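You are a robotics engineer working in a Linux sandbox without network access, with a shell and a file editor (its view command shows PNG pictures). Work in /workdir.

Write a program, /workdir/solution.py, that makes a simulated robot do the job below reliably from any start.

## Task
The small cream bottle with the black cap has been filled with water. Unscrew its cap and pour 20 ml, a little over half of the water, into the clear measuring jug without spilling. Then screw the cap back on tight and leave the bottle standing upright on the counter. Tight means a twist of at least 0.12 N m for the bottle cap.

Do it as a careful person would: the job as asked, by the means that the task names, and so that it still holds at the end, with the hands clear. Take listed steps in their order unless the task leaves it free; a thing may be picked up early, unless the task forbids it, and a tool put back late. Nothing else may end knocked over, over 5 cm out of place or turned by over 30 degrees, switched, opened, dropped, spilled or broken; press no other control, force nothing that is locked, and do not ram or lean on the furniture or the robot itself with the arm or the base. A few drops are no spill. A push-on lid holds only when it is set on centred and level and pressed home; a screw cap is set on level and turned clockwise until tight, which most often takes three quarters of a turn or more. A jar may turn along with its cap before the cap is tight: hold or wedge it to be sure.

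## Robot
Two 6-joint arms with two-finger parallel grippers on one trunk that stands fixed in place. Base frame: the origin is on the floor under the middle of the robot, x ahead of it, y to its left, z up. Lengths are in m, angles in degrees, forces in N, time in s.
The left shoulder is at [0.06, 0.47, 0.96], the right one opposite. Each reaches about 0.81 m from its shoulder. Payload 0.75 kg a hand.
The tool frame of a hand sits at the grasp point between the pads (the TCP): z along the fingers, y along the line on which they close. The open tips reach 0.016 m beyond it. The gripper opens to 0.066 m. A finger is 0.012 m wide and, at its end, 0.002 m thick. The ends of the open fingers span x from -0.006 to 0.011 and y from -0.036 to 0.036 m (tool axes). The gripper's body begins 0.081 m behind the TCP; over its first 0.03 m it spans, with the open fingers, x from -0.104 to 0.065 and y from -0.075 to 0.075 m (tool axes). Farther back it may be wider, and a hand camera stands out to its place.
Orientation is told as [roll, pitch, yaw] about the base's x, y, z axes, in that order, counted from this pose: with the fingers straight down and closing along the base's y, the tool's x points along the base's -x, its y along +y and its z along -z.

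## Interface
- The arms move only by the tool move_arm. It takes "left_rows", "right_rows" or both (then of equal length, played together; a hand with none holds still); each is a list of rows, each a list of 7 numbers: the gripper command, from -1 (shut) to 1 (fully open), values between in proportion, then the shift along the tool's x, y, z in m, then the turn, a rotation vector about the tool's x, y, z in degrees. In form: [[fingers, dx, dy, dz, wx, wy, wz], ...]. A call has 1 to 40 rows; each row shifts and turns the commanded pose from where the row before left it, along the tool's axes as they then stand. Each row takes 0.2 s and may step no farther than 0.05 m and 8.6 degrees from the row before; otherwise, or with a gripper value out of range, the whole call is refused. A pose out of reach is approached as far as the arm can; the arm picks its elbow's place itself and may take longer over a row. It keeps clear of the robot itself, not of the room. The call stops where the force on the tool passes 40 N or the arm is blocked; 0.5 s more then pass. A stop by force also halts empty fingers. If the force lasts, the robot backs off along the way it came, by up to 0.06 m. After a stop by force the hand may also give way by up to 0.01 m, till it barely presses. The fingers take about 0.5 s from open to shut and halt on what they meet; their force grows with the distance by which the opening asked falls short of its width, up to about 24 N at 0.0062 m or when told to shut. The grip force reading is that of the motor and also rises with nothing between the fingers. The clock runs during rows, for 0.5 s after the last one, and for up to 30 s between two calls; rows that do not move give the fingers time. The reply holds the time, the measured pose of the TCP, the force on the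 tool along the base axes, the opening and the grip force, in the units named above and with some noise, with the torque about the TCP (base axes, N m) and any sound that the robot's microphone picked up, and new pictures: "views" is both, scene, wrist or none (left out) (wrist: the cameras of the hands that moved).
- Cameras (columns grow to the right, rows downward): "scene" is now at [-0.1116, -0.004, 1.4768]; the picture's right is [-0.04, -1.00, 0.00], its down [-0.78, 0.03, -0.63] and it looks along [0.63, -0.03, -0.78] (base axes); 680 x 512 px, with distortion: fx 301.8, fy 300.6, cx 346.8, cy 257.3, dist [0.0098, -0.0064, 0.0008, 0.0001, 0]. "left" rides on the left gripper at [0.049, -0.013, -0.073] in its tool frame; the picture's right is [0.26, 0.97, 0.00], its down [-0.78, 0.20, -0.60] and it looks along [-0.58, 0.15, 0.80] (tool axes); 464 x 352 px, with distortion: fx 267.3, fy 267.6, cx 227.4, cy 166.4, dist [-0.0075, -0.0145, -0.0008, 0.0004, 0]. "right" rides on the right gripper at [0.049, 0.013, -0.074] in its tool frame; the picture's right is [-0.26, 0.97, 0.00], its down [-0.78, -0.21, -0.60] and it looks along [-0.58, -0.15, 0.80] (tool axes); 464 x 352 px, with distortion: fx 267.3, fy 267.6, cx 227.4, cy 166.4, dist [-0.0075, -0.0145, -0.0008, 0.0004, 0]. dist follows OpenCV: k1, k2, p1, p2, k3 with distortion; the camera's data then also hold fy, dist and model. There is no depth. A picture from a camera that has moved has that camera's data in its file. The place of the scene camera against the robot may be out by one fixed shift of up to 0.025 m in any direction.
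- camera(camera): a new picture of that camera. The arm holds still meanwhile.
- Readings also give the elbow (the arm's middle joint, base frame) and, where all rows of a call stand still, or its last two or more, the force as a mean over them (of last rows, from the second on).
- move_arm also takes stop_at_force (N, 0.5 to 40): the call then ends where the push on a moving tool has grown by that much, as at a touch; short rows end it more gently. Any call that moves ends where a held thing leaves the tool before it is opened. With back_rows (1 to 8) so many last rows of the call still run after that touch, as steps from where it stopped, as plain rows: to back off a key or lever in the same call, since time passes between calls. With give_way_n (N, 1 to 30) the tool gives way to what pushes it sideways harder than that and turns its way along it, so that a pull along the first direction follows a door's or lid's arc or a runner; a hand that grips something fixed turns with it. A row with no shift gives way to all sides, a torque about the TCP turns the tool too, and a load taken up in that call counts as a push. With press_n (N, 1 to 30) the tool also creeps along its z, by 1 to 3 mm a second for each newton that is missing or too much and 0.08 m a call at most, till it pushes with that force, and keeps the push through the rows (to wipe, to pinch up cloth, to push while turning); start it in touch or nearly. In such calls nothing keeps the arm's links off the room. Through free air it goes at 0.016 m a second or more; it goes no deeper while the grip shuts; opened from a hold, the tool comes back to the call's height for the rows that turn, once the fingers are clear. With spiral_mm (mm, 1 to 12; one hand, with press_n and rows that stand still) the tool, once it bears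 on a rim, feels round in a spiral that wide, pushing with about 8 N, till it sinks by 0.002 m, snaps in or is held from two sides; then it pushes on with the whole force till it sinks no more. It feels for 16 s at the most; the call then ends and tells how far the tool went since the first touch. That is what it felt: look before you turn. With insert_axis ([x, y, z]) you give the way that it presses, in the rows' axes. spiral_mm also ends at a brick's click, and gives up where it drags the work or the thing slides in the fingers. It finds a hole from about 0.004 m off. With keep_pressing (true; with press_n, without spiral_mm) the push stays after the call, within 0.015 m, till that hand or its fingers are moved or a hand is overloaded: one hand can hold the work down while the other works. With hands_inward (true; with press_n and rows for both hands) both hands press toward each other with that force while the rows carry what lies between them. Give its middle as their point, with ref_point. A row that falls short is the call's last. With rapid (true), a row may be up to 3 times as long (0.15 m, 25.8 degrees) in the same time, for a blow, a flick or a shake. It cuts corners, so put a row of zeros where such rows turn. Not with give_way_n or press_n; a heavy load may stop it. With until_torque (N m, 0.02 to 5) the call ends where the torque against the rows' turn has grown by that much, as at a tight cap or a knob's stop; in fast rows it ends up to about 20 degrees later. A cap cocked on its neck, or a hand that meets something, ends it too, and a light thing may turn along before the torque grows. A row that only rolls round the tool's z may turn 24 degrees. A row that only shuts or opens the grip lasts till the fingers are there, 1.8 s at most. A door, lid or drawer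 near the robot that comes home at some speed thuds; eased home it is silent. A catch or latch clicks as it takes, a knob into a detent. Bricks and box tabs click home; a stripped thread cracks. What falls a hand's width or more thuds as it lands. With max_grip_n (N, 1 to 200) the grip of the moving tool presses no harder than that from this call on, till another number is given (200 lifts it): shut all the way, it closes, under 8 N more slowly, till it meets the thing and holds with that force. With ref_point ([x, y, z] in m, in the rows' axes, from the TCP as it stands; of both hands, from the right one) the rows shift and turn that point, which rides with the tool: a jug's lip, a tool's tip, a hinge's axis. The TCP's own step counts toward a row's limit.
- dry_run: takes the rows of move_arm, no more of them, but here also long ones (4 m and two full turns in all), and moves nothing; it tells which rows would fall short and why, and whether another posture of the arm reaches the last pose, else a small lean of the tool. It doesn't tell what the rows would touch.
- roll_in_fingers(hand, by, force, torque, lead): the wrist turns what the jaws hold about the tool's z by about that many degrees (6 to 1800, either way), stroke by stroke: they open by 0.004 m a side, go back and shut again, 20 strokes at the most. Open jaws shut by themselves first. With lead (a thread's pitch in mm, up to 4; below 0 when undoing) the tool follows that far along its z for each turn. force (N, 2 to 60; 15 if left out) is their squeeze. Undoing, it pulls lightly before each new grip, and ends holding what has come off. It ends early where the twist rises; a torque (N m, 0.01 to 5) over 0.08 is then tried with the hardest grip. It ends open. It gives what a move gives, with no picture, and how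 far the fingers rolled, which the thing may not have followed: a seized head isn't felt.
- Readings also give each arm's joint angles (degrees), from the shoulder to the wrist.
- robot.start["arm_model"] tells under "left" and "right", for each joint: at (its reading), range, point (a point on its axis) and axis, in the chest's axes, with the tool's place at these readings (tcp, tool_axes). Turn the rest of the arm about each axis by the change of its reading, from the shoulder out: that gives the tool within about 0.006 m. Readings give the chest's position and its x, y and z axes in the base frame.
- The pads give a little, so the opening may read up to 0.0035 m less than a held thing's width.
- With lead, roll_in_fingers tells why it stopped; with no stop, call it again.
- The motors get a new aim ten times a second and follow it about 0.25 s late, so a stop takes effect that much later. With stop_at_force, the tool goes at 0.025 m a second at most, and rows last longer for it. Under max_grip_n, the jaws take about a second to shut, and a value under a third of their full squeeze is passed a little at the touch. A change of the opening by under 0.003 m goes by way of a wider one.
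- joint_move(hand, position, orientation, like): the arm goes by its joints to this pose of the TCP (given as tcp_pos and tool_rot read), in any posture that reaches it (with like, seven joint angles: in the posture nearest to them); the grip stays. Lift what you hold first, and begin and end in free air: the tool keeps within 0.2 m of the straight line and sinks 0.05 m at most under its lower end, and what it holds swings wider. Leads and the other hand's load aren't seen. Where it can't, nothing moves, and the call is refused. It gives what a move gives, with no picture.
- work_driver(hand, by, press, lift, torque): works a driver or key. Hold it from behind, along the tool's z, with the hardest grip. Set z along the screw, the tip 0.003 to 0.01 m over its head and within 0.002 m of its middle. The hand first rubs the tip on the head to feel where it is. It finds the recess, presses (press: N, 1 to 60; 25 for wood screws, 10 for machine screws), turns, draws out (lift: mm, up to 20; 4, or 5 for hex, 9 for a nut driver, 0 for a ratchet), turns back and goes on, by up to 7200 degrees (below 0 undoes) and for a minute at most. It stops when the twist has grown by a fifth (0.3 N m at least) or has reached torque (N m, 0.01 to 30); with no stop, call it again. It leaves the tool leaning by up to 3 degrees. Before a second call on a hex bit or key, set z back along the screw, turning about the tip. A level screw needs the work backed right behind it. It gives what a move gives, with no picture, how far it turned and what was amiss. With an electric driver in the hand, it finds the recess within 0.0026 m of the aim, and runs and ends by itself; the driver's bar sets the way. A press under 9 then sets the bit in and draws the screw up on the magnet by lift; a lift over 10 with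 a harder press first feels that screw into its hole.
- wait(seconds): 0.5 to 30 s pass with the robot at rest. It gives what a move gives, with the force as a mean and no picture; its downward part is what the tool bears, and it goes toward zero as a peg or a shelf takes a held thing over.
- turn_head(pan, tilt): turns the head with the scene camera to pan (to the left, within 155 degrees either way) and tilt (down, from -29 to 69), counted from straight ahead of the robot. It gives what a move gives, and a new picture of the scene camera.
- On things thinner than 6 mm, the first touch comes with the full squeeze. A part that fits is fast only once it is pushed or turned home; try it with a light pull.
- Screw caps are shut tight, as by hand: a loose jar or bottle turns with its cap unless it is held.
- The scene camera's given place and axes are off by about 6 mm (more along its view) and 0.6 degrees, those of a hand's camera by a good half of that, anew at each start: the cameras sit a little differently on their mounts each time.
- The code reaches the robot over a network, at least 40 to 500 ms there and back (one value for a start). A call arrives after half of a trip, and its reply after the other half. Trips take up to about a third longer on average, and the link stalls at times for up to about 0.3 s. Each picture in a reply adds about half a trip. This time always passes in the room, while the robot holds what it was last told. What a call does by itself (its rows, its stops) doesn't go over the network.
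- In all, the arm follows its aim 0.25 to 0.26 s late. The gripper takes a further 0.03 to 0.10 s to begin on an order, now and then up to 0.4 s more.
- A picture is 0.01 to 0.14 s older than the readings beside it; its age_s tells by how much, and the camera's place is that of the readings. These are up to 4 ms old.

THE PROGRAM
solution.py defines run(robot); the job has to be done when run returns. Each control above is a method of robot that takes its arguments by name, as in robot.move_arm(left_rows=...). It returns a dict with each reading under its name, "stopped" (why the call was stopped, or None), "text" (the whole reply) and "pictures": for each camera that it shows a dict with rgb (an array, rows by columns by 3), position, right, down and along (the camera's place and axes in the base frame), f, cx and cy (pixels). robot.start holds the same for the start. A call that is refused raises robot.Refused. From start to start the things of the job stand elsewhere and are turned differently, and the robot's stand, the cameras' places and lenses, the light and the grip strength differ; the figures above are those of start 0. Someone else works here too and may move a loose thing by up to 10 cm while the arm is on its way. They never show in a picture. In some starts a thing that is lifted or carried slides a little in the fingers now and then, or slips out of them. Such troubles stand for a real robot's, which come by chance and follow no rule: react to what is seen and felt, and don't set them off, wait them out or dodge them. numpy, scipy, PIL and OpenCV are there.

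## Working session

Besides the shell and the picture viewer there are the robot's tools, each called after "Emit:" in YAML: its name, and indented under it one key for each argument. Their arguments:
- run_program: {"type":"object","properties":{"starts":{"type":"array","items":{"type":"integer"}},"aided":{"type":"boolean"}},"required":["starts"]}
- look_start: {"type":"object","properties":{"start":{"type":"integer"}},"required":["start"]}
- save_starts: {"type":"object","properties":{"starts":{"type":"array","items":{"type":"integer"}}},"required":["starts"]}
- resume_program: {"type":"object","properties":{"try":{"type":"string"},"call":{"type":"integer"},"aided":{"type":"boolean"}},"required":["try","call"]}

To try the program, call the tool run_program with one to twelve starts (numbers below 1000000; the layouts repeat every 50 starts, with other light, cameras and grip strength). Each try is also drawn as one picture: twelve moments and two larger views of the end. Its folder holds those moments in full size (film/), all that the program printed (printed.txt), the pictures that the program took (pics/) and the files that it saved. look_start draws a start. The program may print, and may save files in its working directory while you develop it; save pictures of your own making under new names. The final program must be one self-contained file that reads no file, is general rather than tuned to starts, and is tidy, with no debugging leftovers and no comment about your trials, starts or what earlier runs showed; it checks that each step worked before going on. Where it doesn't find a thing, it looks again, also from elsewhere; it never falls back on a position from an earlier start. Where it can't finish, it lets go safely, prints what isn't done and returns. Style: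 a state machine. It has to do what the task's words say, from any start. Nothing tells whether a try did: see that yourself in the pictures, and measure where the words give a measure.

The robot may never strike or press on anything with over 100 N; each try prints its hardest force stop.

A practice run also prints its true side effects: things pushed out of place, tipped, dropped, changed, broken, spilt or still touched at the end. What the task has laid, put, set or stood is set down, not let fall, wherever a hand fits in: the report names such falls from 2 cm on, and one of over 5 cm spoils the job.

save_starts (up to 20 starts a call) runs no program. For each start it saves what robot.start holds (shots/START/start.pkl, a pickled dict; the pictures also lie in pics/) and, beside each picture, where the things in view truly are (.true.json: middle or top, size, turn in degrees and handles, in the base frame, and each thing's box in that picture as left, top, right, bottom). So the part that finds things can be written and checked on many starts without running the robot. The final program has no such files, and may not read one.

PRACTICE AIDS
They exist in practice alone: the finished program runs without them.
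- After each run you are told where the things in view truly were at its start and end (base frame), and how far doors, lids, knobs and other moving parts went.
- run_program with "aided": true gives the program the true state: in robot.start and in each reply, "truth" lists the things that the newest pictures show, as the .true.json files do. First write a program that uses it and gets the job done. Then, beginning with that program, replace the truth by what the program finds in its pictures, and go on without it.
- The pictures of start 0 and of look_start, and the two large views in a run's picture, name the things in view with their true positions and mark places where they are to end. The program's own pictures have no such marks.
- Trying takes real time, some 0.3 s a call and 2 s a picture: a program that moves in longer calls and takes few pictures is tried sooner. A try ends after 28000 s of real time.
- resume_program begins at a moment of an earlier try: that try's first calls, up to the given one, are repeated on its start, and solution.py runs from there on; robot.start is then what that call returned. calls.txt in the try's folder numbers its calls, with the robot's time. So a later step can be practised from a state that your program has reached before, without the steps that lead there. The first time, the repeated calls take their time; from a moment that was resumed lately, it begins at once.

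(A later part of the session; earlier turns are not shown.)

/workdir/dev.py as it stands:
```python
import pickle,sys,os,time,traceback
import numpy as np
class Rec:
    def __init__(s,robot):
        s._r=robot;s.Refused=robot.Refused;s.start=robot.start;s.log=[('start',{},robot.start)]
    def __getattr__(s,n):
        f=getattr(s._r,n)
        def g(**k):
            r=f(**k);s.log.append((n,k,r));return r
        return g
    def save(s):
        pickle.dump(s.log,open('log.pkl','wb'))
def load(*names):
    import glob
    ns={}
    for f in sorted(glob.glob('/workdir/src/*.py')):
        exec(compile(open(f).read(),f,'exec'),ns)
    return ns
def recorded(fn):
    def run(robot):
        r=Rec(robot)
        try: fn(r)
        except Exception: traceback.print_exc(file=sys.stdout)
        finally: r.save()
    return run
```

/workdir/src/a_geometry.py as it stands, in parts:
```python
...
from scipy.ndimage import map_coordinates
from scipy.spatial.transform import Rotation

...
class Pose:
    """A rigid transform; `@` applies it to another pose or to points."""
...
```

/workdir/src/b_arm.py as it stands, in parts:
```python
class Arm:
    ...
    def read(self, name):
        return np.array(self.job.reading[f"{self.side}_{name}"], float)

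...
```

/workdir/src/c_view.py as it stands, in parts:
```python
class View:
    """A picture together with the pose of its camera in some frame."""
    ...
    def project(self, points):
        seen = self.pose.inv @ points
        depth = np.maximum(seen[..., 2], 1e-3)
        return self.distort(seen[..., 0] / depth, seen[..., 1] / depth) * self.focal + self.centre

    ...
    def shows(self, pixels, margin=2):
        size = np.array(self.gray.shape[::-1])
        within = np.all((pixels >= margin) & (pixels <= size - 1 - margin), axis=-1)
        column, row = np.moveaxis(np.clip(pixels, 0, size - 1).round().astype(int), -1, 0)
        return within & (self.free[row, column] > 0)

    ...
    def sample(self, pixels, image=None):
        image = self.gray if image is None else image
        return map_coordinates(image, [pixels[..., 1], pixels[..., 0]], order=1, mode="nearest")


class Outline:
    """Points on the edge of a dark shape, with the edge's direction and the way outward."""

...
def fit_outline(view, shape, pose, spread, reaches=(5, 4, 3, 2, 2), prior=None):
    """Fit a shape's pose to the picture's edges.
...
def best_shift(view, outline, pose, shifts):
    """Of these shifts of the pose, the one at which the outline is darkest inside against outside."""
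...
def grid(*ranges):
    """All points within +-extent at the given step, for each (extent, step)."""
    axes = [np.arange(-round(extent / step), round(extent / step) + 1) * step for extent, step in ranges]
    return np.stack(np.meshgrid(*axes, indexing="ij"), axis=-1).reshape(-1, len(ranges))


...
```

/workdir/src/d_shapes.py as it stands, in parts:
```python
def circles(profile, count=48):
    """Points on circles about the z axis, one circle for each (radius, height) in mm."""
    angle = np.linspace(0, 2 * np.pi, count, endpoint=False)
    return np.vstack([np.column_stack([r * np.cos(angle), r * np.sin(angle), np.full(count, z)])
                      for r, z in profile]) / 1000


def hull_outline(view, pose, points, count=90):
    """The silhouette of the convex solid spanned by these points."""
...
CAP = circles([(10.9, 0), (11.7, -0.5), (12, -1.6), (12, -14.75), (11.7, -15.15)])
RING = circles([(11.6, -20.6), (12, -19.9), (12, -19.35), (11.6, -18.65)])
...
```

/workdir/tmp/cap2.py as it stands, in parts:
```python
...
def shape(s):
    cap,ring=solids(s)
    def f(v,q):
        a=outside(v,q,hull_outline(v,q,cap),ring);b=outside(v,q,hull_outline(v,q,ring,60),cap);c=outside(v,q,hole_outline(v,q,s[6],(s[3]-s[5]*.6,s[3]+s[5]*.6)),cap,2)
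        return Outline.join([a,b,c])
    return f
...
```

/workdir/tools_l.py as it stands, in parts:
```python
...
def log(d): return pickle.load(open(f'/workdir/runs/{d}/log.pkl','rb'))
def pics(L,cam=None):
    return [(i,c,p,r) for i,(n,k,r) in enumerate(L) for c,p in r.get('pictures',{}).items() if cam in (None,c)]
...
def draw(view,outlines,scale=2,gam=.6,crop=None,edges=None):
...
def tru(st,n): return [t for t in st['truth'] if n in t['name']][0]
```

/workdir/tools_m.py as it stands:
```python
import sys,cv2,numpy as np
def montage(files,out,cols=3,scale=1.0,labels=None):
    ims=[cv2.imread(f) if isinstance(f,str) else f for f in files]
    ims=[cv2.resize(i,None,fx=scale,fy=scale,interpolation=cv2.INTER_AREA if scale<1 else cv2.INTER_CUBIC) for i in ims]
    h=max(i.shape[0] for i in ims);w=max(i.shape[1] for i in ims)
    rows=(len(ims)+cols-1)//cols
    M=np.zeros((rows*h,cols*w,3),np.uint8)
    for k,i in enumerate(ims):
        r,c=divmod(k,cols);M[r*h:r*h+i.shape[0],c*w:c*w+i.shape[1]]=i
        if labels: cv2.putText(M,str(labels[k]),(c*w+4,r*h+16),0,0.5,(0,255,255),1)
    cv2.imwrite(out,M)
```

View /workdir/tmp/a.png

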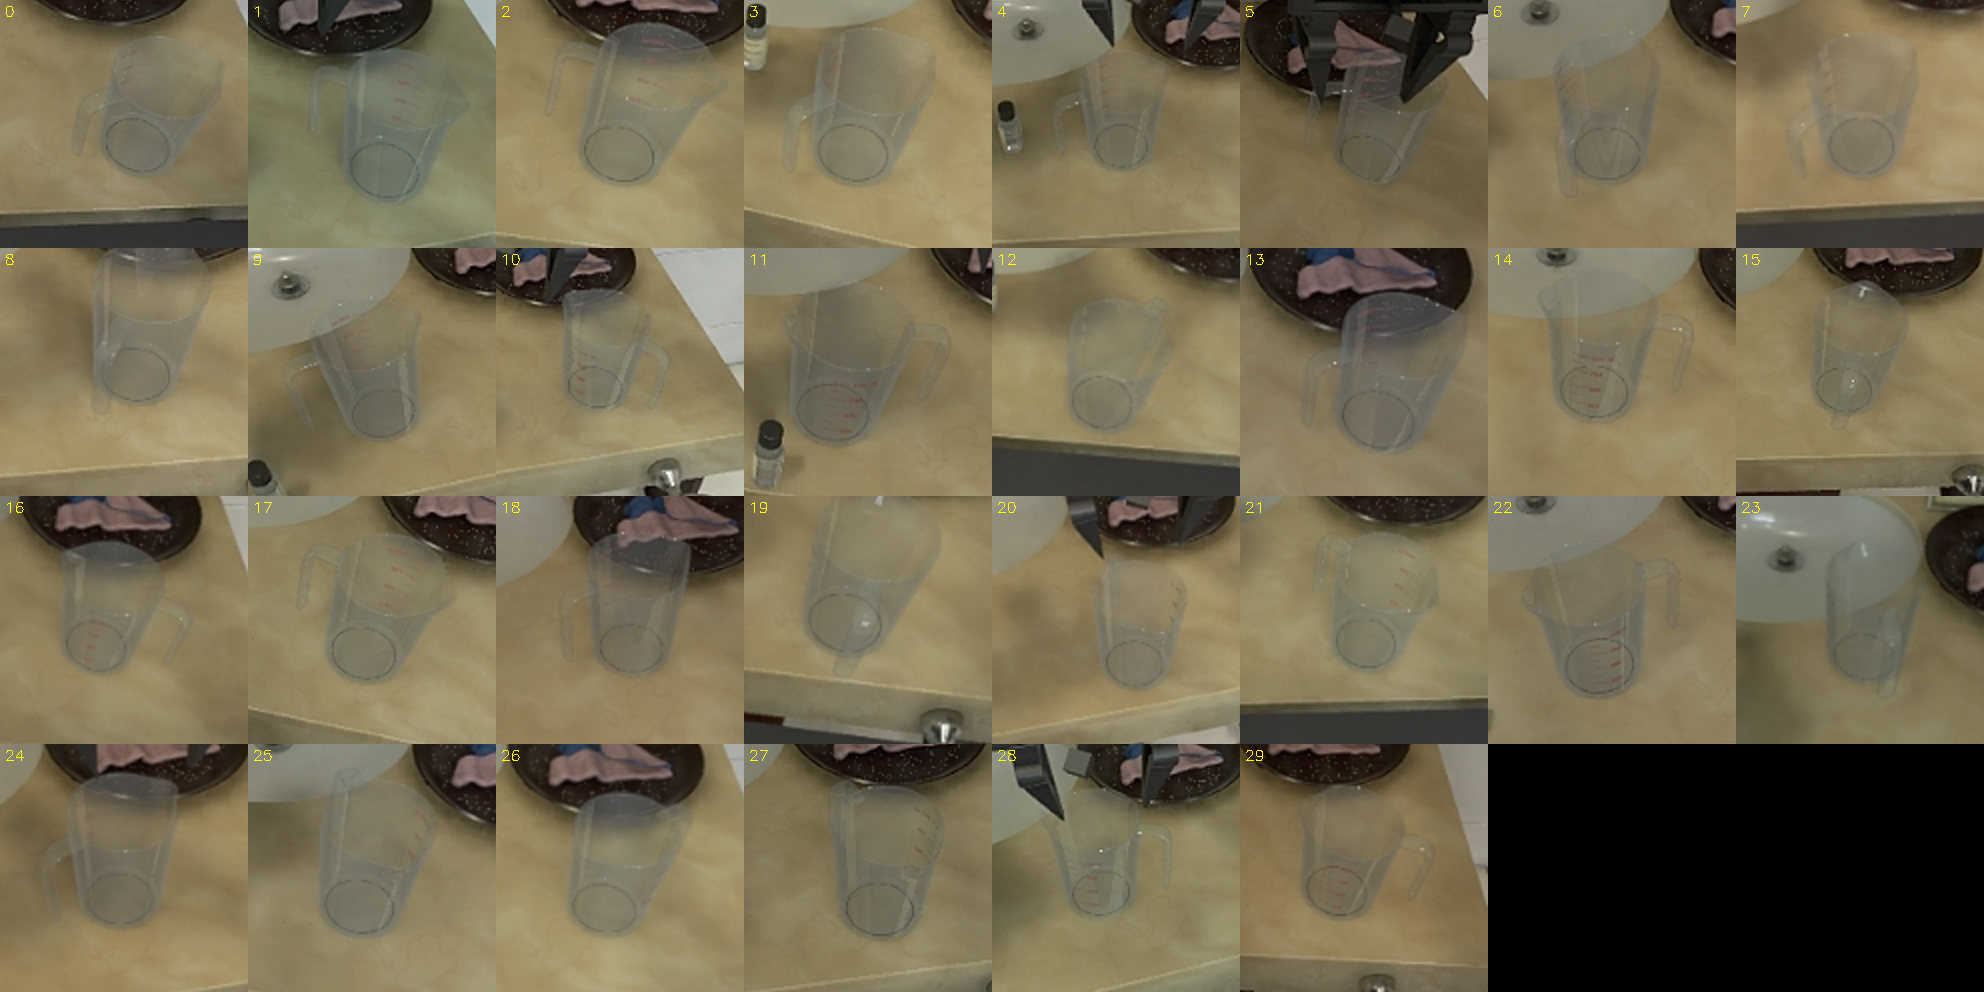

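```bash
cd /workdir; cat > src/e_counter.py <<'E'


COUNTER = 0.80
BOTTLE_HEIGHT = 0.093
JUG_HEIGHT = 0.145


class Plan:
    """A picture laid out on a level plane over the counter, as seen from above."""

    STEP = 0.002

    def __init__(self, view, height):
        x, y = np.meshgrid(np.arange(0.1, 0.74, self.STEP), np.arange(-0.6, 0.62, self.STEP), indexing="ij")
        self.points = np.stack([x, y, np.full_like(x, height)], axis=-1)
        pixels = view.project(self.points)
        self.shown = view.shows(pixels, 6)
        self.rgb = cv2.remap(view.rgb, pixels.astype(np.float32), None, cv2.INTER_CUBIC,
                             borderMode=cv2.BORDER_REPLICATE).clip(0)
        self.light = np.log(self.rgb.mean(axis=2) + 10)

    def around(self, image, radius, count):
        """For each place, the image's values at so many points on a circle round it."""
        angles = np.linspace(0, 2 * np.pi, count, endpoint=False)
        moves = radius / self.STEP * np.column_stack([np.cos(angles), np.sin(angles)])
        return np.array([cv2.warpAffine(image, np.array([[1, 0, -dy], [0, 1, -dx]]), image.shape[::-1],
                                        borderMode=cv2.BORDER_REPLICATE) for dx, dy in moves])

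    def peaks(self, score, least, count):
        """The best places, at least 3 cm apart, with their scores."""
        score, found = np.where(self.shown, score, -np.inf), []
        while len(found) < count and score.max() > least:
            place = self.points[np.unravel_index(score.argmax(), score.shape)]
            found.append((place, score.max()))
            score[np.linalg.norm(self.points - place, axis=-1) < 0.03] = -np.inf
        return found


def find_jugs(view, radius=0.0365):
    """Places of the thin dark circle in the jug's foot, which is greyer than the counter beside it."""
    plan = Plan(view, COUNTER)
    inner, line, outer = (plan.around(plan.light, radius + dr, 40) for dr in (-0.005, 0, 0.005))
    circle = np.clip(np.minimum(inner, outer) - line, -0.02, 0.04).mean(axis=0) / 0.04
    grey = cv2.GaussianBlur(np.log((plan.rgb[..., 2] + 10) / (plan.rgb[..., 0] + 10)), (0, 0), 1.5)
    step = plan.around(grey, radius + 0.004, 24) - plan.around(grey, radius + 0.022, 24)
    foot = np.sort(np.clip(step, -0.1, 0.1), axis=0)[12:].mean(axis=0) / 0.1
    return plan.peaks(circle + 0.5 * foot, -1, 2)


def find_caps(view, height):
    """Places of small black spots at this height, the clearest first."""
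    plan = Plan(view, height - 0.007)
    light = cv2.GaussianBlur(plan.light, (0, 0), 1.0)
    inside = np.maximum(plan.around(light, 0.007, 8).mean(axis=0), light)
    outside = np.sort(plan.around(light, 0.022, 12), axis=0)[2:7].mean(axis=0)
    return [(place + 0.007 * Z, score) for place, score in plan.peaks(outside - inside, 0.3, 4)]
E
cat >> tools_l.py <<'E'
import json
def shot(s,cam='scene'):
    st=pickle.load(open(f'/workdir/shots/{s}/start.pkl','rb'));T=json.load(open(glob.glob(f'/workdir/shots/{s}/**/*scene*.true.json',recursive=True)[0]))
    st['truth']=[x for x in T.values() if isinstance(x,list) and x and isinstance(x[0],dict)][0];return st
E
cat > tmp/s.py <<'E'
import sys,json,time;sys.path.insert(0,'/workdir')
from tools_l import *
for r in (.034,.035,.036,.037,.038,.039): print(r,np.mean([find_jugs(View(shot(s)['pictures']['scene']),r)[0][1] for s in range(0,30,4)]))
E=[]
for s in range(30):
    st=shot(s);v=View(st['pictures']['scene']);j=tru(st,'jug');b=tru(st,'gel');t=time.time()
    J=find_jugs(v);C=find_caps(v,.893);d=np.array([np.cos(np.radians(j['yaw'])),np.sin(np.radians(j['yaw']))])
    e=(J[0][0][:2]-j['centre'][:2]);E.append([e@d,*(e+.017*d)])
    print(s,'jug',(e+.017*d)*1000,np.array([x[1] for x in J]),'cap',[(((p[:2]-b['centre'][:2])*1000).round().astype(int).tolist(),round(float(sc),2)) for p,sc in C],round(time.time()-t,2))
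print(np.mean(E,0),np.std(E,0))
E
python tmp/s.py
```

```text
0.034 0.7243313
0.035 0.72028553
0.036 0.7434915
0.037 0.7518973
0.038 0.7888392
0.039 1.0768908
0 jug [ 21.03  -18.743] [0.829 0.66 ] cap [([19, -8], 1.06), ([325, -150], 0.6), ([449, 336], 0.54), ([189, 252], 0.53)] 0.81
1 jug [ 1.751 -2.074] [0.785 0.605] cap [([3, 6], 1.19), ([45, 118], 1.18), ([241, -346], 1.0), ([-321, -428], 0.9)] 0.71
2 jug [18.4   -0.579] [0.799 0.699] cap [([33, 20], 1.4), ([-161, 252], 0.76), ([-177, 224], 0.73), ([11, -2], 0.7)] 0.69
3 jug [ 4.191 29.229] [0.826 0.627] cap [([13, 27], 1.33), ([181, 299], 1.0), ([203, 167], 0.89), ([-317, 17], 0.66)] 0.74
4 jug [ 216.465 -228.926] [0.73  0.715] cap [([218, 345], 1.22), ([26, 15], 1.04), ([180, -149], 0.98), ([320, 223], 0.96)] 0.77
5 jug [ 9.593 -0.01 ] [0.728 0.615] cap [([-286, -330], 1.51), ([18, 0], 1.08), ([106, -360], 0.95), ([54, -440], 0.75)] 0.84
6 jug [ 0.721 10.452] [0.74 0.68] cap [([-6, 12], 0.73), ([-162, -180], 0.71), ([-162, -210], 0.64), ([-160, -424], 0.62)] 0.64
7 jug [ 8.769 17.577] [0.718 0.612] cap [([277, 390], 0.95), ([17, 16], 0.89), ([299, 262], 0.83), ([-225, 422], 0.6)] 0.63
8 jug [ 52.247 -25.008] [0.797 0.567] cap [([58, -6], 1.21), ([300, 226], 1.04), ([340, 90], 0.98), ([244, -268], 0.78)] 0.68
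9 jug [-8.113 12.495] [0.716 0.563] cap [([-168, -364], 0.92), ([348, 274], 0.9), ([-2, 18], 0.83), ([-134, -402], 0.8)] 0.75
10 jug [27.423 13.769] [0.699 0.602] cap [([35, 19], 1.26), ([45, 205], 1.23), ([-305, -359], 1.2), ([-339, -359], 0.96)] 0.69
11 jug [-6.634  8.165] [0.822 0.685] cap [([425, 271], 1.09), ([285, 275], 1.05), ([317, 145], 0.96), ([-13, 13], 0.88)] 1.01
12 jug [12.577 -6.231] [0.736 0.703] cap [([21, 7], 1.39), ([191, 93], 1.0), ([173, 225], 0.8), ([235, -163], 0.69)] 0.86
13 jug [-10.4    -2.579] [0.729 0.66 ] cap [([-9, 0], 1.11), ([219, -482], 1.07), ([221, -566], 0.72), ([269, -188], 0.64)] 0.9
14 jug [28.814 -1.959] [0.803 0.67 ] cap [([30, 22], 1.13), ([-126, -498], 0.97), ([310, -176], 0.71), ([-126, -260], 0.69)] 0.79
15 jug [13.579 19.4  ] [0.783 0.586] cap [([22, 23], 0.76), ([382, 297], 0.74), ([-204, -777], 0.65), ([-186, -201], 0.63)] 0.79
16 jug [ 8.758 16.131] [0.72  0.685] cap [([7, 20], 0.91), ([219, -358], 0.76), ([267, -76], 0.72), ([-159, 384], 0.7)] 0.79
17 jug [ 6.253 18.168] [0.796 0.695] cap [([16, 32], 1.05), ([292, -164], 0.64), ([270, -452], 0.63), ([-134, -196], 0.61)] 1.01
18 jug [14.632  1.762] [0.7   0.689] cap [([17, 3], 1.19), ([-245, -529], 1.1), ([-211, -525], 1.01), ([-211, -563], 0.78)] 0.62
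19 jug [35.065  7.482] [0.789 0.576] cap [([37, 20], 1.3), ([317, 274], 1.02), ([341, 154], 0.86), ([241, -346], 0.72)] 0.76
20 jug [ -0.165 -14.634] [0.757 0.635] cap [([-279, -352], 1.08), ([3, -16], 1.08), ([85, 186], 1.07), ([99, 58], 0.86)] 0.88
21 jug [25.633 -8.625] [0.807 0.6  ] cap [([41, 7], 1.2), ([327, 151], 0.87), ([311, 277], 0.84), ([357, 161], 0.59)] 0.77
22 jug [-5.747  4.832] [0.736 0.655] cap [([-1, 4], 1.16), ([-139, -724], 0.62), ([-139, -58], 0.61), ([-137, -116], 0.59)] 0.57
23 jug [-11.564  -7.824] [0.76  0.619] cap [([-161, -388], 1.23), ([177, 290], 1.22), ([197, 174], 1.03), ([-3, -8], 0.96)] 0.53
24 jug [11.815 23.407] [0.697 0.618] cap [([23, 23], 1.09), ([91, -249], 0.95), ([153, 149], 0.89), ([93, -219], 0.84)] 0.57
25 jug [14.01  18.981] [0.721 0.705] cap [([23, 20], 1.36), ([175, 276], 0.78), ([57, -326], 0.64), ([173, 406], 0.62)] 0.52
26 jug [ 7.242 -0.869] [0.826 0.6  ] cap [([12, 2], 0.97), ([226, -530], 0.77), ([228, -482], 0.65), ([264, -194], 0.65)] 0.56
27 jug [ 8.53  -8.085] [0.787 0.651] cap [([78, 219], 1.28), ([24, -1], 1.21), ([90, 99], 1.08), ([-296, -487], 1.06)] 0.88
28 jug [19.085 13.47 ] [0.732 0.7  ] cap [([-292, -358], 1.26), ([38, 22], 1.26), ([-326, -358], 1.01), ([230, 256], 0.99)] 0.8
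29 jug [14.03  13.743] [0.738 0.631] cap [([24, 16], 1.29), ([184, 264], 0.83), ([-270, -234], 0.71), ([158, -52], 0.69)] 0.75
[-0.029  0.018 -0.003] [0.054 0.039 0.044]
```

```bash
cd /workdir; cat > tmp/s.py <<'E'
import sys,json,time;sys.path.insert(0,'/workdir')
from tools_l import *
rs=np.arange(.038,.047,.001)
for s in range(0,30,2):
    v=View(shot(s)['pictures']['scene']);print(s,np.array([find_jugs(v,r)[0][1] for r in rs]))
Lg=log('012_start2');P=[x for x in pics(Lg,'scene') if x[0]>92]
v=View(P[0][2]);c=v.project(np.array([.41,-.2,.97]))
montage([draw(View(P[k][2]),[],3,.8,crop=(c[0]-110,c[1]-100,220,200)) for k in (0,1,5)],'tmp/a.png',3)
E
python tmp/s.py
```

```text
0 [0.818 1.132 1.453 1.476 1.398 0.914 0.671 0.736 0.743]
2 [0.766 0.829 1.182 1.458 1.411 1.092 0.735 0.686 0.628]
4 [0.74  0.995 1.296 1.401 1.232 0.876 0.661 0.671 0.684]
6 [0.848 1.377 1.442 1.416 1.168 0.751 0.636 0.598 0.635]
8 [0.77  0.754 0.803 1.171 1.395 1.381 1.001 0.763 0.644]
10 [0.762 0.923 1.29  1.359 1.267 0.911 0.702 0.678 0.648]
12 [0.788 1.253 1.424 1.424 1.316 0.78  0.627 0.619 0.647]
14 [0.845 0.804 1.164 1.438 1.428 1.055 0.74  0.647 0.677]
16 [0.851 1.304 1.442 1.403 1.064 0.736 0.611 0.656 0.604]
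18 [0.78  1.353 1.411 1.394 1.201 0.677 0.621 0.602 0.568]
20 [0.8   1.23  1.397 1.341 0.967 0.692 0.658 0.662 0.662]
22 [1.019 1.401 1.446 1.267 0.79  0.701 0.661 0.698 0.607]
24 [0.759 1.167 1.369 1.337 1.113 0.721 0.568 0.528 0.551]
26 [0.9   1.325 1.422 1.266 0.977 0.664 0.565 0.559 0.609]
28 [0.785 0.779 1.136 1.345 1.345 1.166 0.721 0.629 0.622]
```

View /workdir/tmp/a.png

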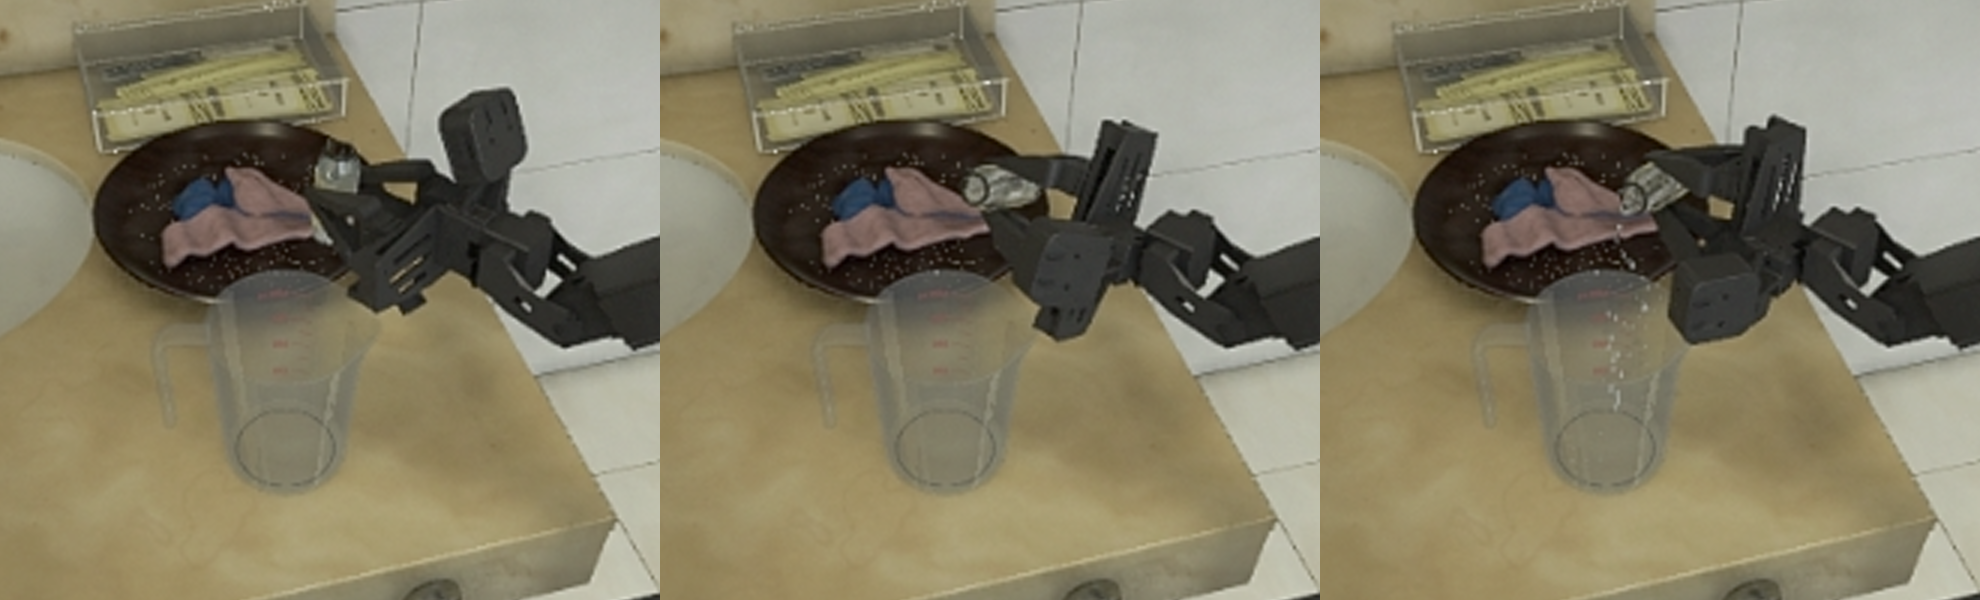

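```bash
cd /workdir; python - <<'E'
s=open('src/e_counter.py').read()
s=s[:s.index('def find_jugs')]+'''def find_jug(view):
    """The middle of the thin dark circle in the jug's foot and its apparent radius, or None."""
    plan = Plan(view, COUNTER)
    grey = cv2.GaussianBlur(np.log((plan.rgb[..., 2] + 10) / (plan.rgb[..., 0] + 10)), (0, 0), 1.5)
    step = plan.around(grey, JUG_FOOT + 0.004, 24) - plan.around(grey, JUG_FOOT + 0.022, 24)
    greyer = np.sort(np.clip(step, -0.1, 0.1), axis=0)[12:].mean(axis=0) / 0.1
    lines = []
    for radius in JUG_FOOT * np.array([0.97, 1.0, 1.03]):
        inner, line, outer = (plan.around(plan.light, radius + dr, 36) for dr in (-0.005, 0, 0.005))
        lines.append(np.clip(np.minimum(inner, outer) - line, -0.02, 0.04).mean(axis=0) / 0.04)
    found = plan.peaks(np.max(lines, axis=0) + 0.5 * greyer, 0.95, 1)
    if not found:
        return None
    rim, light = circles([(1000, 0)], 90), np.log(view.gray + 10)

    def paleness(circle):
        inner, line, outer = (view.sample(view.project(np.r_[circle[:2], COUNTER] + (circle[2] + dr) * rim), light)
                              for dr in (-0.004, 0, 0.004))
        return np.clip(line - (inner + outer) / 2, -0.15, 0.05).mean()

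    first = np.r_[found[0][0][:2], JUG_FOOT]
    circle = minimize(paleness, first, method="Nelder-Mead",
                      options={"initial_simplex": first + 0.0015 * np.eye(4, 3), "xatol": 1e-5}).x
    return np.r_[circle[:2], COUNTER], circle[2]


def find_caps(view, height):
    """Places of small black spots at this height, the clearest first."""
    plan = Plan(view, height - 0.007)
    light = cv2.GaussianBlur(plan.light, (0, 0), 1.0)
    inside = np.maximum(plan.around(light, 0.007, 8).mean(axis=0), light)
    outside = np.sort(plan.around(light, 0.022, 12), axis=0)[2:7].mean(axis=0)
    return [(place + 0.007 * Z, score) for place, score in plan.peaks(outside - inside, 0.3, 12)]


def counter_colour(view):
    """The commonest colour of the counter within the arms' reach."""
    points = np.c_[grid((0.12, 0.01), (0.3, 0.01)) + [0.42, 0.05], np.full(25 * 61, COUNTER)]
    pixels = view.project(points)
    return np.median(view.colours(pixels[view.shows(pixels)]), axis=0)


def find_bottles(view):
    """Tops of black caps over a foot that has bare counter round it, the likeliest first."""
    counter, found = counter_colour(view), []
    for top, score in find_caps(view, COUNTER + BOTTLE_HEIGHT):
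        around = view.project(top + circles([(32, -93), (45, -93)], 24))
        odd = np.log((view.colours(around) + 10) / (counter + 10))
        bare = np.mean((np.abs(odd.mean(axis=1)) < 0.45) & (np.ptp(odd, axis=1) < 0.2))
        pose, share = fit_outline(view, cap_outline, Pose(top), [0.005, 0.005, 0.001, 0.1, 0.1, 0.1], (2, 2))
        cap = view.colours(view.project(pose @ circles([(3, -5), (7, -5)], 8)))
        black = np.log((counter.mean() + 10) / (np.percentile(cap.mean(axis=1), 85) + 10))
        found.append((pose.p, np.array([score, bare, share, black])))
    return found
'''
s=s.replace("JUG_HEIGHT = 0.145\n","JUG_HEIGHT = 0.145\nJUG_FOOT = 0.0407\n")
open('src/e_counter.py','w').write(s)
s=open('src/a_geometry.py').read()
s=s.replace("from scipy.spatial.tr","from scipy.optimize import minimize\nfrom scipy.spatial.tr");open('src/a_geometry.py','w').write(s)
s=open('src/c_view.py').read()
s=s.replace('''order=1, mode="nearest")
''','''order=1, mode="nearest")

    def colours(self, pixels):
        return np.stack([self.sample(pixels, self.rgb[..., channel]) for channel in range(3)], axis=-1)
''');open('src/c_view.py','w').write(s)
E
cat > tmp/s.py <<'E'
import sys,json,time;sys.path.insert(0,'/workdir')
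from tools_l import *
np.set_printoptions(precision=2)
E=[]
for s in range(30):
    st=shot(s);v=View(st['pictures']['scene']);j=tru(st,'jug');b=tru(st,'gel');t=time.time()
    J,r=find_jug(v);C=find_bottles(v);d=np.array([np.cos(np.radians(j['yaw'])),np.sin(np.radians(j['yaw']))])
    e=(J[:2]-j['centre'][:2]);E.append([*e,*d,r,*(J-v.pose.p)[:2]])
    good=[np.linalg.norm(p[:2]-b['centre'][:2])<.07 for p,f in C];k=good.index(True)
    oth=sorted([c for i,c in enumerate(C) if i!=k],key=lambda c:-(c[1][0]*c[1][1]*c[1][2]*c[1][3]))
    print(s,round(r*1000,1),'true',C[k][1],'others',*[(p[:2],f) for p,f in oth[:2]],round(time.time()-t,2))
E=np.array(E)
for R0 in (.040,.0403,.0406,.041):
  e=E[:,:2]+(R0/E[:,4:5]-1)*E[:,5:7];h=np.sum(e*E[:,2:4])/30;e=e-h*E[:,2:4];print(R0,h*1000,e.mean(0)*1000,e.std(0)*1000,np.abs(e).max(0)*1000)
E
python tmp/s.py | sed 's/array//g'
```

```text
0 41.0 true [1.06 0.75 0.88 1.08] others (([ 0.52, -0.21]), ([0.51, 0.52, 0.5 , 1.59])) (([ 0.52, -0.18]), ([0.39, 0.69, 0.47, 1.45])) 1.09
1 41.0 true [1.19 0.88 0.73 1.08] others (([0.52, 0.29]), ([1.18, 1.  , 0.48, 1.17])) (([ 0.56, -0.11]), ([0.58, 1.  , 0.37, 1.07])) 1.17
2 41.5 true [1.4  0.88 0.73 1.24] others (([ 0.57, -0.12]), ([0.59, 0.65, 0.32, 1.6 ])) (([0.6 , 0.13]), ([0.59, 0.48, 0.72, 0.77])) 2.03
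3 41.0 true [1.33 0.75 0.78 1.26] others (([0.66, 0.43]), ([1.  , 0.92, 0.5 , 1.22])) (([ 0.54, -0.14]), ([0.58, 0.79, 0.33, 1.54])) 2.42
4 41.1 true [1.04 0.83 0.81 1.35] others (([0.64, 0.46]), ([1.22, 1.  , 0.63, 1.3 ])) (([ 0.6 , -0.04]), ([0.98, 0.92, 0.48, 1.18])) 2.45
5 40.7 true [1.08 0.9  0.76 1.19] others (([ 0.6 , -0.35]), ([0.95, 0.42, 0.7 , 1.83])) (([0.48, 0.01]), ([0.56, 1.  , 0.61, 0.41])) 2.45
6 40.4 true [0.73 0.92 0.8  0.97] others (([0.46, 0.51]), ([0.53, 1.  , 0.53, 0.55])) (([0.59, 0.1 ]), ([0.61, 0.21, 0.77, 0.33])) 2.56
7 40.8 true [0.89 0.9  1.   1.07] others (([0.65, 0.57]), ([0.95, 1.  , 0.53, 1.26])) (([ 0.51, -0.14]), ([0.52, 0.62, 0.42, 1.7 ])) 2.75
8 42.5 true [1.21 0.88 0.71 1.28] others (([ 0.6 , -0.22]), ([0.78, 0.71, 0.67, 1.75])) (([ 0.6 , -0.18]), ([0.75, 0.75, 0.49, 1.66])) 2.56
9 40.9 true [0.83 0.85 0.72 1.2 ] others (([ 0.58, -0.19]), ([0.67, 0.54, 0.49, 1.81])) (([0.7 , 0.42]), ([0.53, 0.85, 0.42, 1.24])) 2.66
10 40.9 true [1.26 0.85 0.79 1.11] others (([0.58, 0.31]), ([1.23, 1.  , 0.39, 1.14])) (([0.6 , 0.18]), ([0.91, 0.83, 0.37, 1.28])) 2.48
11 41.0 true [0.88 0.85 0.8  0.92] others (([0.57, 0.3 ]), ([1.05, 0.92, 0.48, 1.23])) (([ 0.54, -0.22]), ([0.58, 0.62, 0.4 , 1.6 ])) 2.64
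12 40.9 true [1.39 0.96 1.   1.09] others (([0.61, 0.31]), ([0.8 , 0.6 , 0.46, 1.17])) (([0.63, 0.17]), ([1.  , 0.44, 0.37, 1.21])) 2.91
13 40.4 true [1.11 0.88 0.76 1.08] others (([ 0.49, -0.21]), ([1.07, 0.44, 0.5 , 1.79])) (([ 0.48, -0.33]), ([0.49, 0.71, 0.43, 1.47])) 2.02
14 41.6 true [1.13 0.88 0.71 1.14] others (([ 0.58, -0.19]), ([0.65, 0.52, 0.48, 1.7 ])) (([ 0.58, -0.16]), ([0.5 , 0.69, 0.48, 1.61])) 2.02
15 40.5 true [0.76 0.9  0.78 1.08] others (([ 0.54, -0.18]), ([0.54, 1.  , 0.63, 1.63])) (([0.47, 0.47]), ([0.58, 1.  , 0.54, 0.36])) 2.11
16 40.3 true [0.91 0.88 1.   1.03] others (([ 0.51, -0.14]), ([0.76, 0.56, 0.79, 1.56])) (([ 0.5 , -0.19]), ([0.5 , 0.54, 0.67, 1.58])) 2.29
17 41.2 true [1.05 0.88 0.73 1.16] others (([ 0.56, -0.14]), ([0.63, 0.62, 0.6 , 1.66])) (([ 0.55, -0.1 ]), ([0.57, 0.88, 0.33, 1.53])) 2.39
18 40.3 true [1.19 0.83 0.74 1.36] others (([ 0.6 , -0.25]), ([0.59, 0.48, 0.43, 1.61])) (([0.5 , 0.49]), ([0.52, 1.  , 0.46, 0.7 ])) 2.49
19 41.1 true [1.3  0.94 0.78 1.26] others (([0.67, 0.49]), ([1.02, 1.  , 0.5 , 1.2 ])) (([0.69, 0.5 ]), ([0.44, 1.  , 0.43, 1.18])) 2.25
20 40.3 true [1.08 0.92 1.   1.07] others (([0.56, 0.27]), ([1.07, 1.  , 0.3 , 1.13])) (([0.6 , 0.14]), ([0.6 , 0.96, 0.39, 1.23])) 2.46
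21 41.2 true [1.2  0.94 0.8  1.23] others (([0.7 , 0.47]), ([0.84, 1.  , 0.54, 1.23])) (([ 0.52, -0.26]), ([0.43, 0.58, 0.38, 1.55])) 2.6
22 39.8 true [1.16 0.88 1.   0.99] others (([ 0.55, -0.18]), ([0.52, 0.6 , 0.43, 1.64])) (([0.44, 0.49]), ([0.51, 1.  , 0.54, 0.42])) 2.76
23 40.2 true [0.96 0.85 0.82 1.37] others (([0.54, 0.42]), ([1.22, 1.  , 0.44, 1.36])) (([0.65, 0.45]), ([0.78, 0.85, 0.62, 1.1 ])) 2.66
24 40.7 true [1.09 0.92 0.76 1.  ] others (([ 0.56, -0.18]), ([0.95, 0.67, 0.39, 1.62])) (([ 0.57, -0.11]), ([0.62, 0.79, 0.42, 1.44])) 2.52
25 40.6 true [1.36 0.62 0.8  1.29] others (([ 0.56, -0.13]), ([0.64, 0.62, 0.52, 1.62])) (([0.69, 0.6 ]), ([0.62, 0.85, 0.41, 1.25])) 2.66
26 40.1 true [0.97 0.88 1.   1.05] others (([ 0.54, -0.2 ]), ([0.65, 0.5 , 0.6 , 1.75])) (([0.65, 0.6 ]), ([0.59, 0.75, 0.43, 1.34])) 2.74
27 40.9 true [1.21 0.9  0.73 1.  ] others (([0.59, 0.48]), ([1.28, 1.  , 0.48, 1.26])) (([ 0.61, -0.21]), ([0.55, 0.6 , 0.54, 1.72])) 3.31
28 41.6 true [1.26 0.69 0.73 1.22] others (([ 0.61, -0.19]), ([0.56, 0.92, 0.7 , 1.54])) (([0.74, 0.35]), ([0.99, 0.65, 0.36, 1.23])) 2.15
29 40.7 true [1.29 0.92 0.92 1.15] others (([0.63, 0.62]), ([0.57, 1.  , 0.52, 1.33])) (([0.63, 0.49]), ([0.83, 0.96, 0.36, 0.77])) 1.87
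0.04 -16.355661091399234 [0.66 5.95] [10.35 10.81] [21.04 22.98]
0.0403 -17.14674036294959 [4.38 5.23] [10.32 11.12] [23.27 23.4 ]
0.0406 -17.937819634499935 [8.11 4.5 ] [10.32 11.48] [26.19 23.83]
0.041 -18.992591996567075 [13.08  3.53] [10.36 12.05] [30.07 24.39]
```

```bash
cd /workdir; python - <<'E'
s=open('src/e_counter.py').read()
s=s.replace("JUG_FOOT = 0.0407","JUG_FOOT = 0.040").replace("[0.97, 1.0, 1.03]","[0.985, 1.015, 1.045]")
a=s.index("        pose, share = fit_outline(view, cap_outline")
s=s[:a]+'''        pose, share = fit_outline(view, head_outline, Pose(top), [0.005, 0.005, 0.001, 0.1, 0.1, 0.1], (2, 2))
        found.append((pose.p, score * bare * share ** 2))
    return sorted(found, key=lambda item: -item[1])
'''
open('src/e_counter.py','w').write(s)
open('src/d_shapes.py','a').write('''

def head_outline(view, pose):
    """Cap and ring as one dark shape, as they look from afar."""
    return hull_outline(view, pose, np.vstack([CAP, RING]))
''')
E
cat > tmp/s.py <<'E'
import sys,json,time;sys.path.insert(0,'/workdir')
from tools_l import *
np.set_printoptions(precision=2)
out=[]
for s in range(30):
    st=shot(s);v=View(st['pictures']['scene']);b=tru(st,'gel');C=find_bottles(v)
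    good=[np.linalg.norm(p[:2]-b['centre'][:2])<.07 for p,f in C];k=good.index(True)
    out.append((k,round(C[k][1],2),round(max(c[1] for i,c in enumerate(C) if i!=k),2)))
print(out)
E
python tmp/s.py | sed 's/np.float64//g'
```

```text
[(0, (0.8), (0.12)), (0, (1.04), (0.07)), (0, (1.22), (0.16)), (0, (1.0), (0.33)), (0, (0.87), (0.13)), (0, (0.96), (0.21)), (0, (0.23), (0.11)), (0, (0.8), (0.31)), (0, (1.06), (0.24)), (0, (0.71), (0.13)), (0, (1.08), (0.12)), (1, (0.2), (0.2)), (0, (1.33), (0.2)), (0, (0.97), (0.12)), (0, (0.99), (0.06)), (0, (0.68), (0.17)), (0, (0.79), (0.17)), (0, (0.92), (0.15)), (0, (0.99), (0.1)), (0, (1.22), (0.21)), (0, (0.99), (0.31)), (0, (1.13), (0.09)), (0, (1.01), (0.07)), (0, (0.82), (0.24)), (0, (1.0), (0.07)), (0, (0.85), (0.13)), (0, (0.85), (0.14)), (0, (1.08), (0.31)), (0, (0.86), (0.29)), (0, (1.18), (0.14))]
```

```bash
cd /workdir; python - <<'E'
s=open('src/e_counter.py').read()
s=s.replace('''        pose, share = fit_outline(view, head_outline, Pose(top), [0.005, 0.005, 0.001, 0.1, 0.1, 0.1], (2, 2))
''','''        pose, _ = best_shift(view, head_outline(view, Pose(top)), Pose(top), grid((0.016, 0.002), (0.016, 0.002), (0, 1)))
        pose, share = fit_outline(view, head_outline, pose, [0.005, 0.005, 0.001, 0.1, 0.1, 0.1], (2, 2))
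''')
open('src/e_counter.py','w').write(s)
E
python tmp/s.py | sed 's/np.float64//g'
```

```text
[(0, (0.8), (0.16)), (0, (1.04), (0.17)), (0, (1.22), (0.62)), (0, (1.0), (0.23)), (0, (0.87), (0.35)), (0, (0.96), (0.56)), (0, (0.67), (0.19)), (0, (0.8), (0.21)), (0, (1.06), (0.61)), (0, (0.71), (0.24)), (0, (1.08), (0.19)), (0, (0.75), (0.18)), (0, (1.33), (0.19)), (0, (0.97), (0.16)), (0, (0.99), (0.19)), (0, (0.68), (0.21)), (0, (0.79), (0.21)), (0, (0.92), (0.21)), (0, (0.99), (0.18)), (0, (1.22), (0.22)), (0, (0.99), (0.2)), (0, (1.13), (0.19)), (0, (1.01), (0.11)), (0, (0.82), (0.22)), (0, (1.0), (0.17)), (0, (0.85), (0.19)), (0, (0.85), (0.15)), (0, (1.08), (0.23)), (0, (0.86), (0.73)), (0, (1.18), (0.24))]
```

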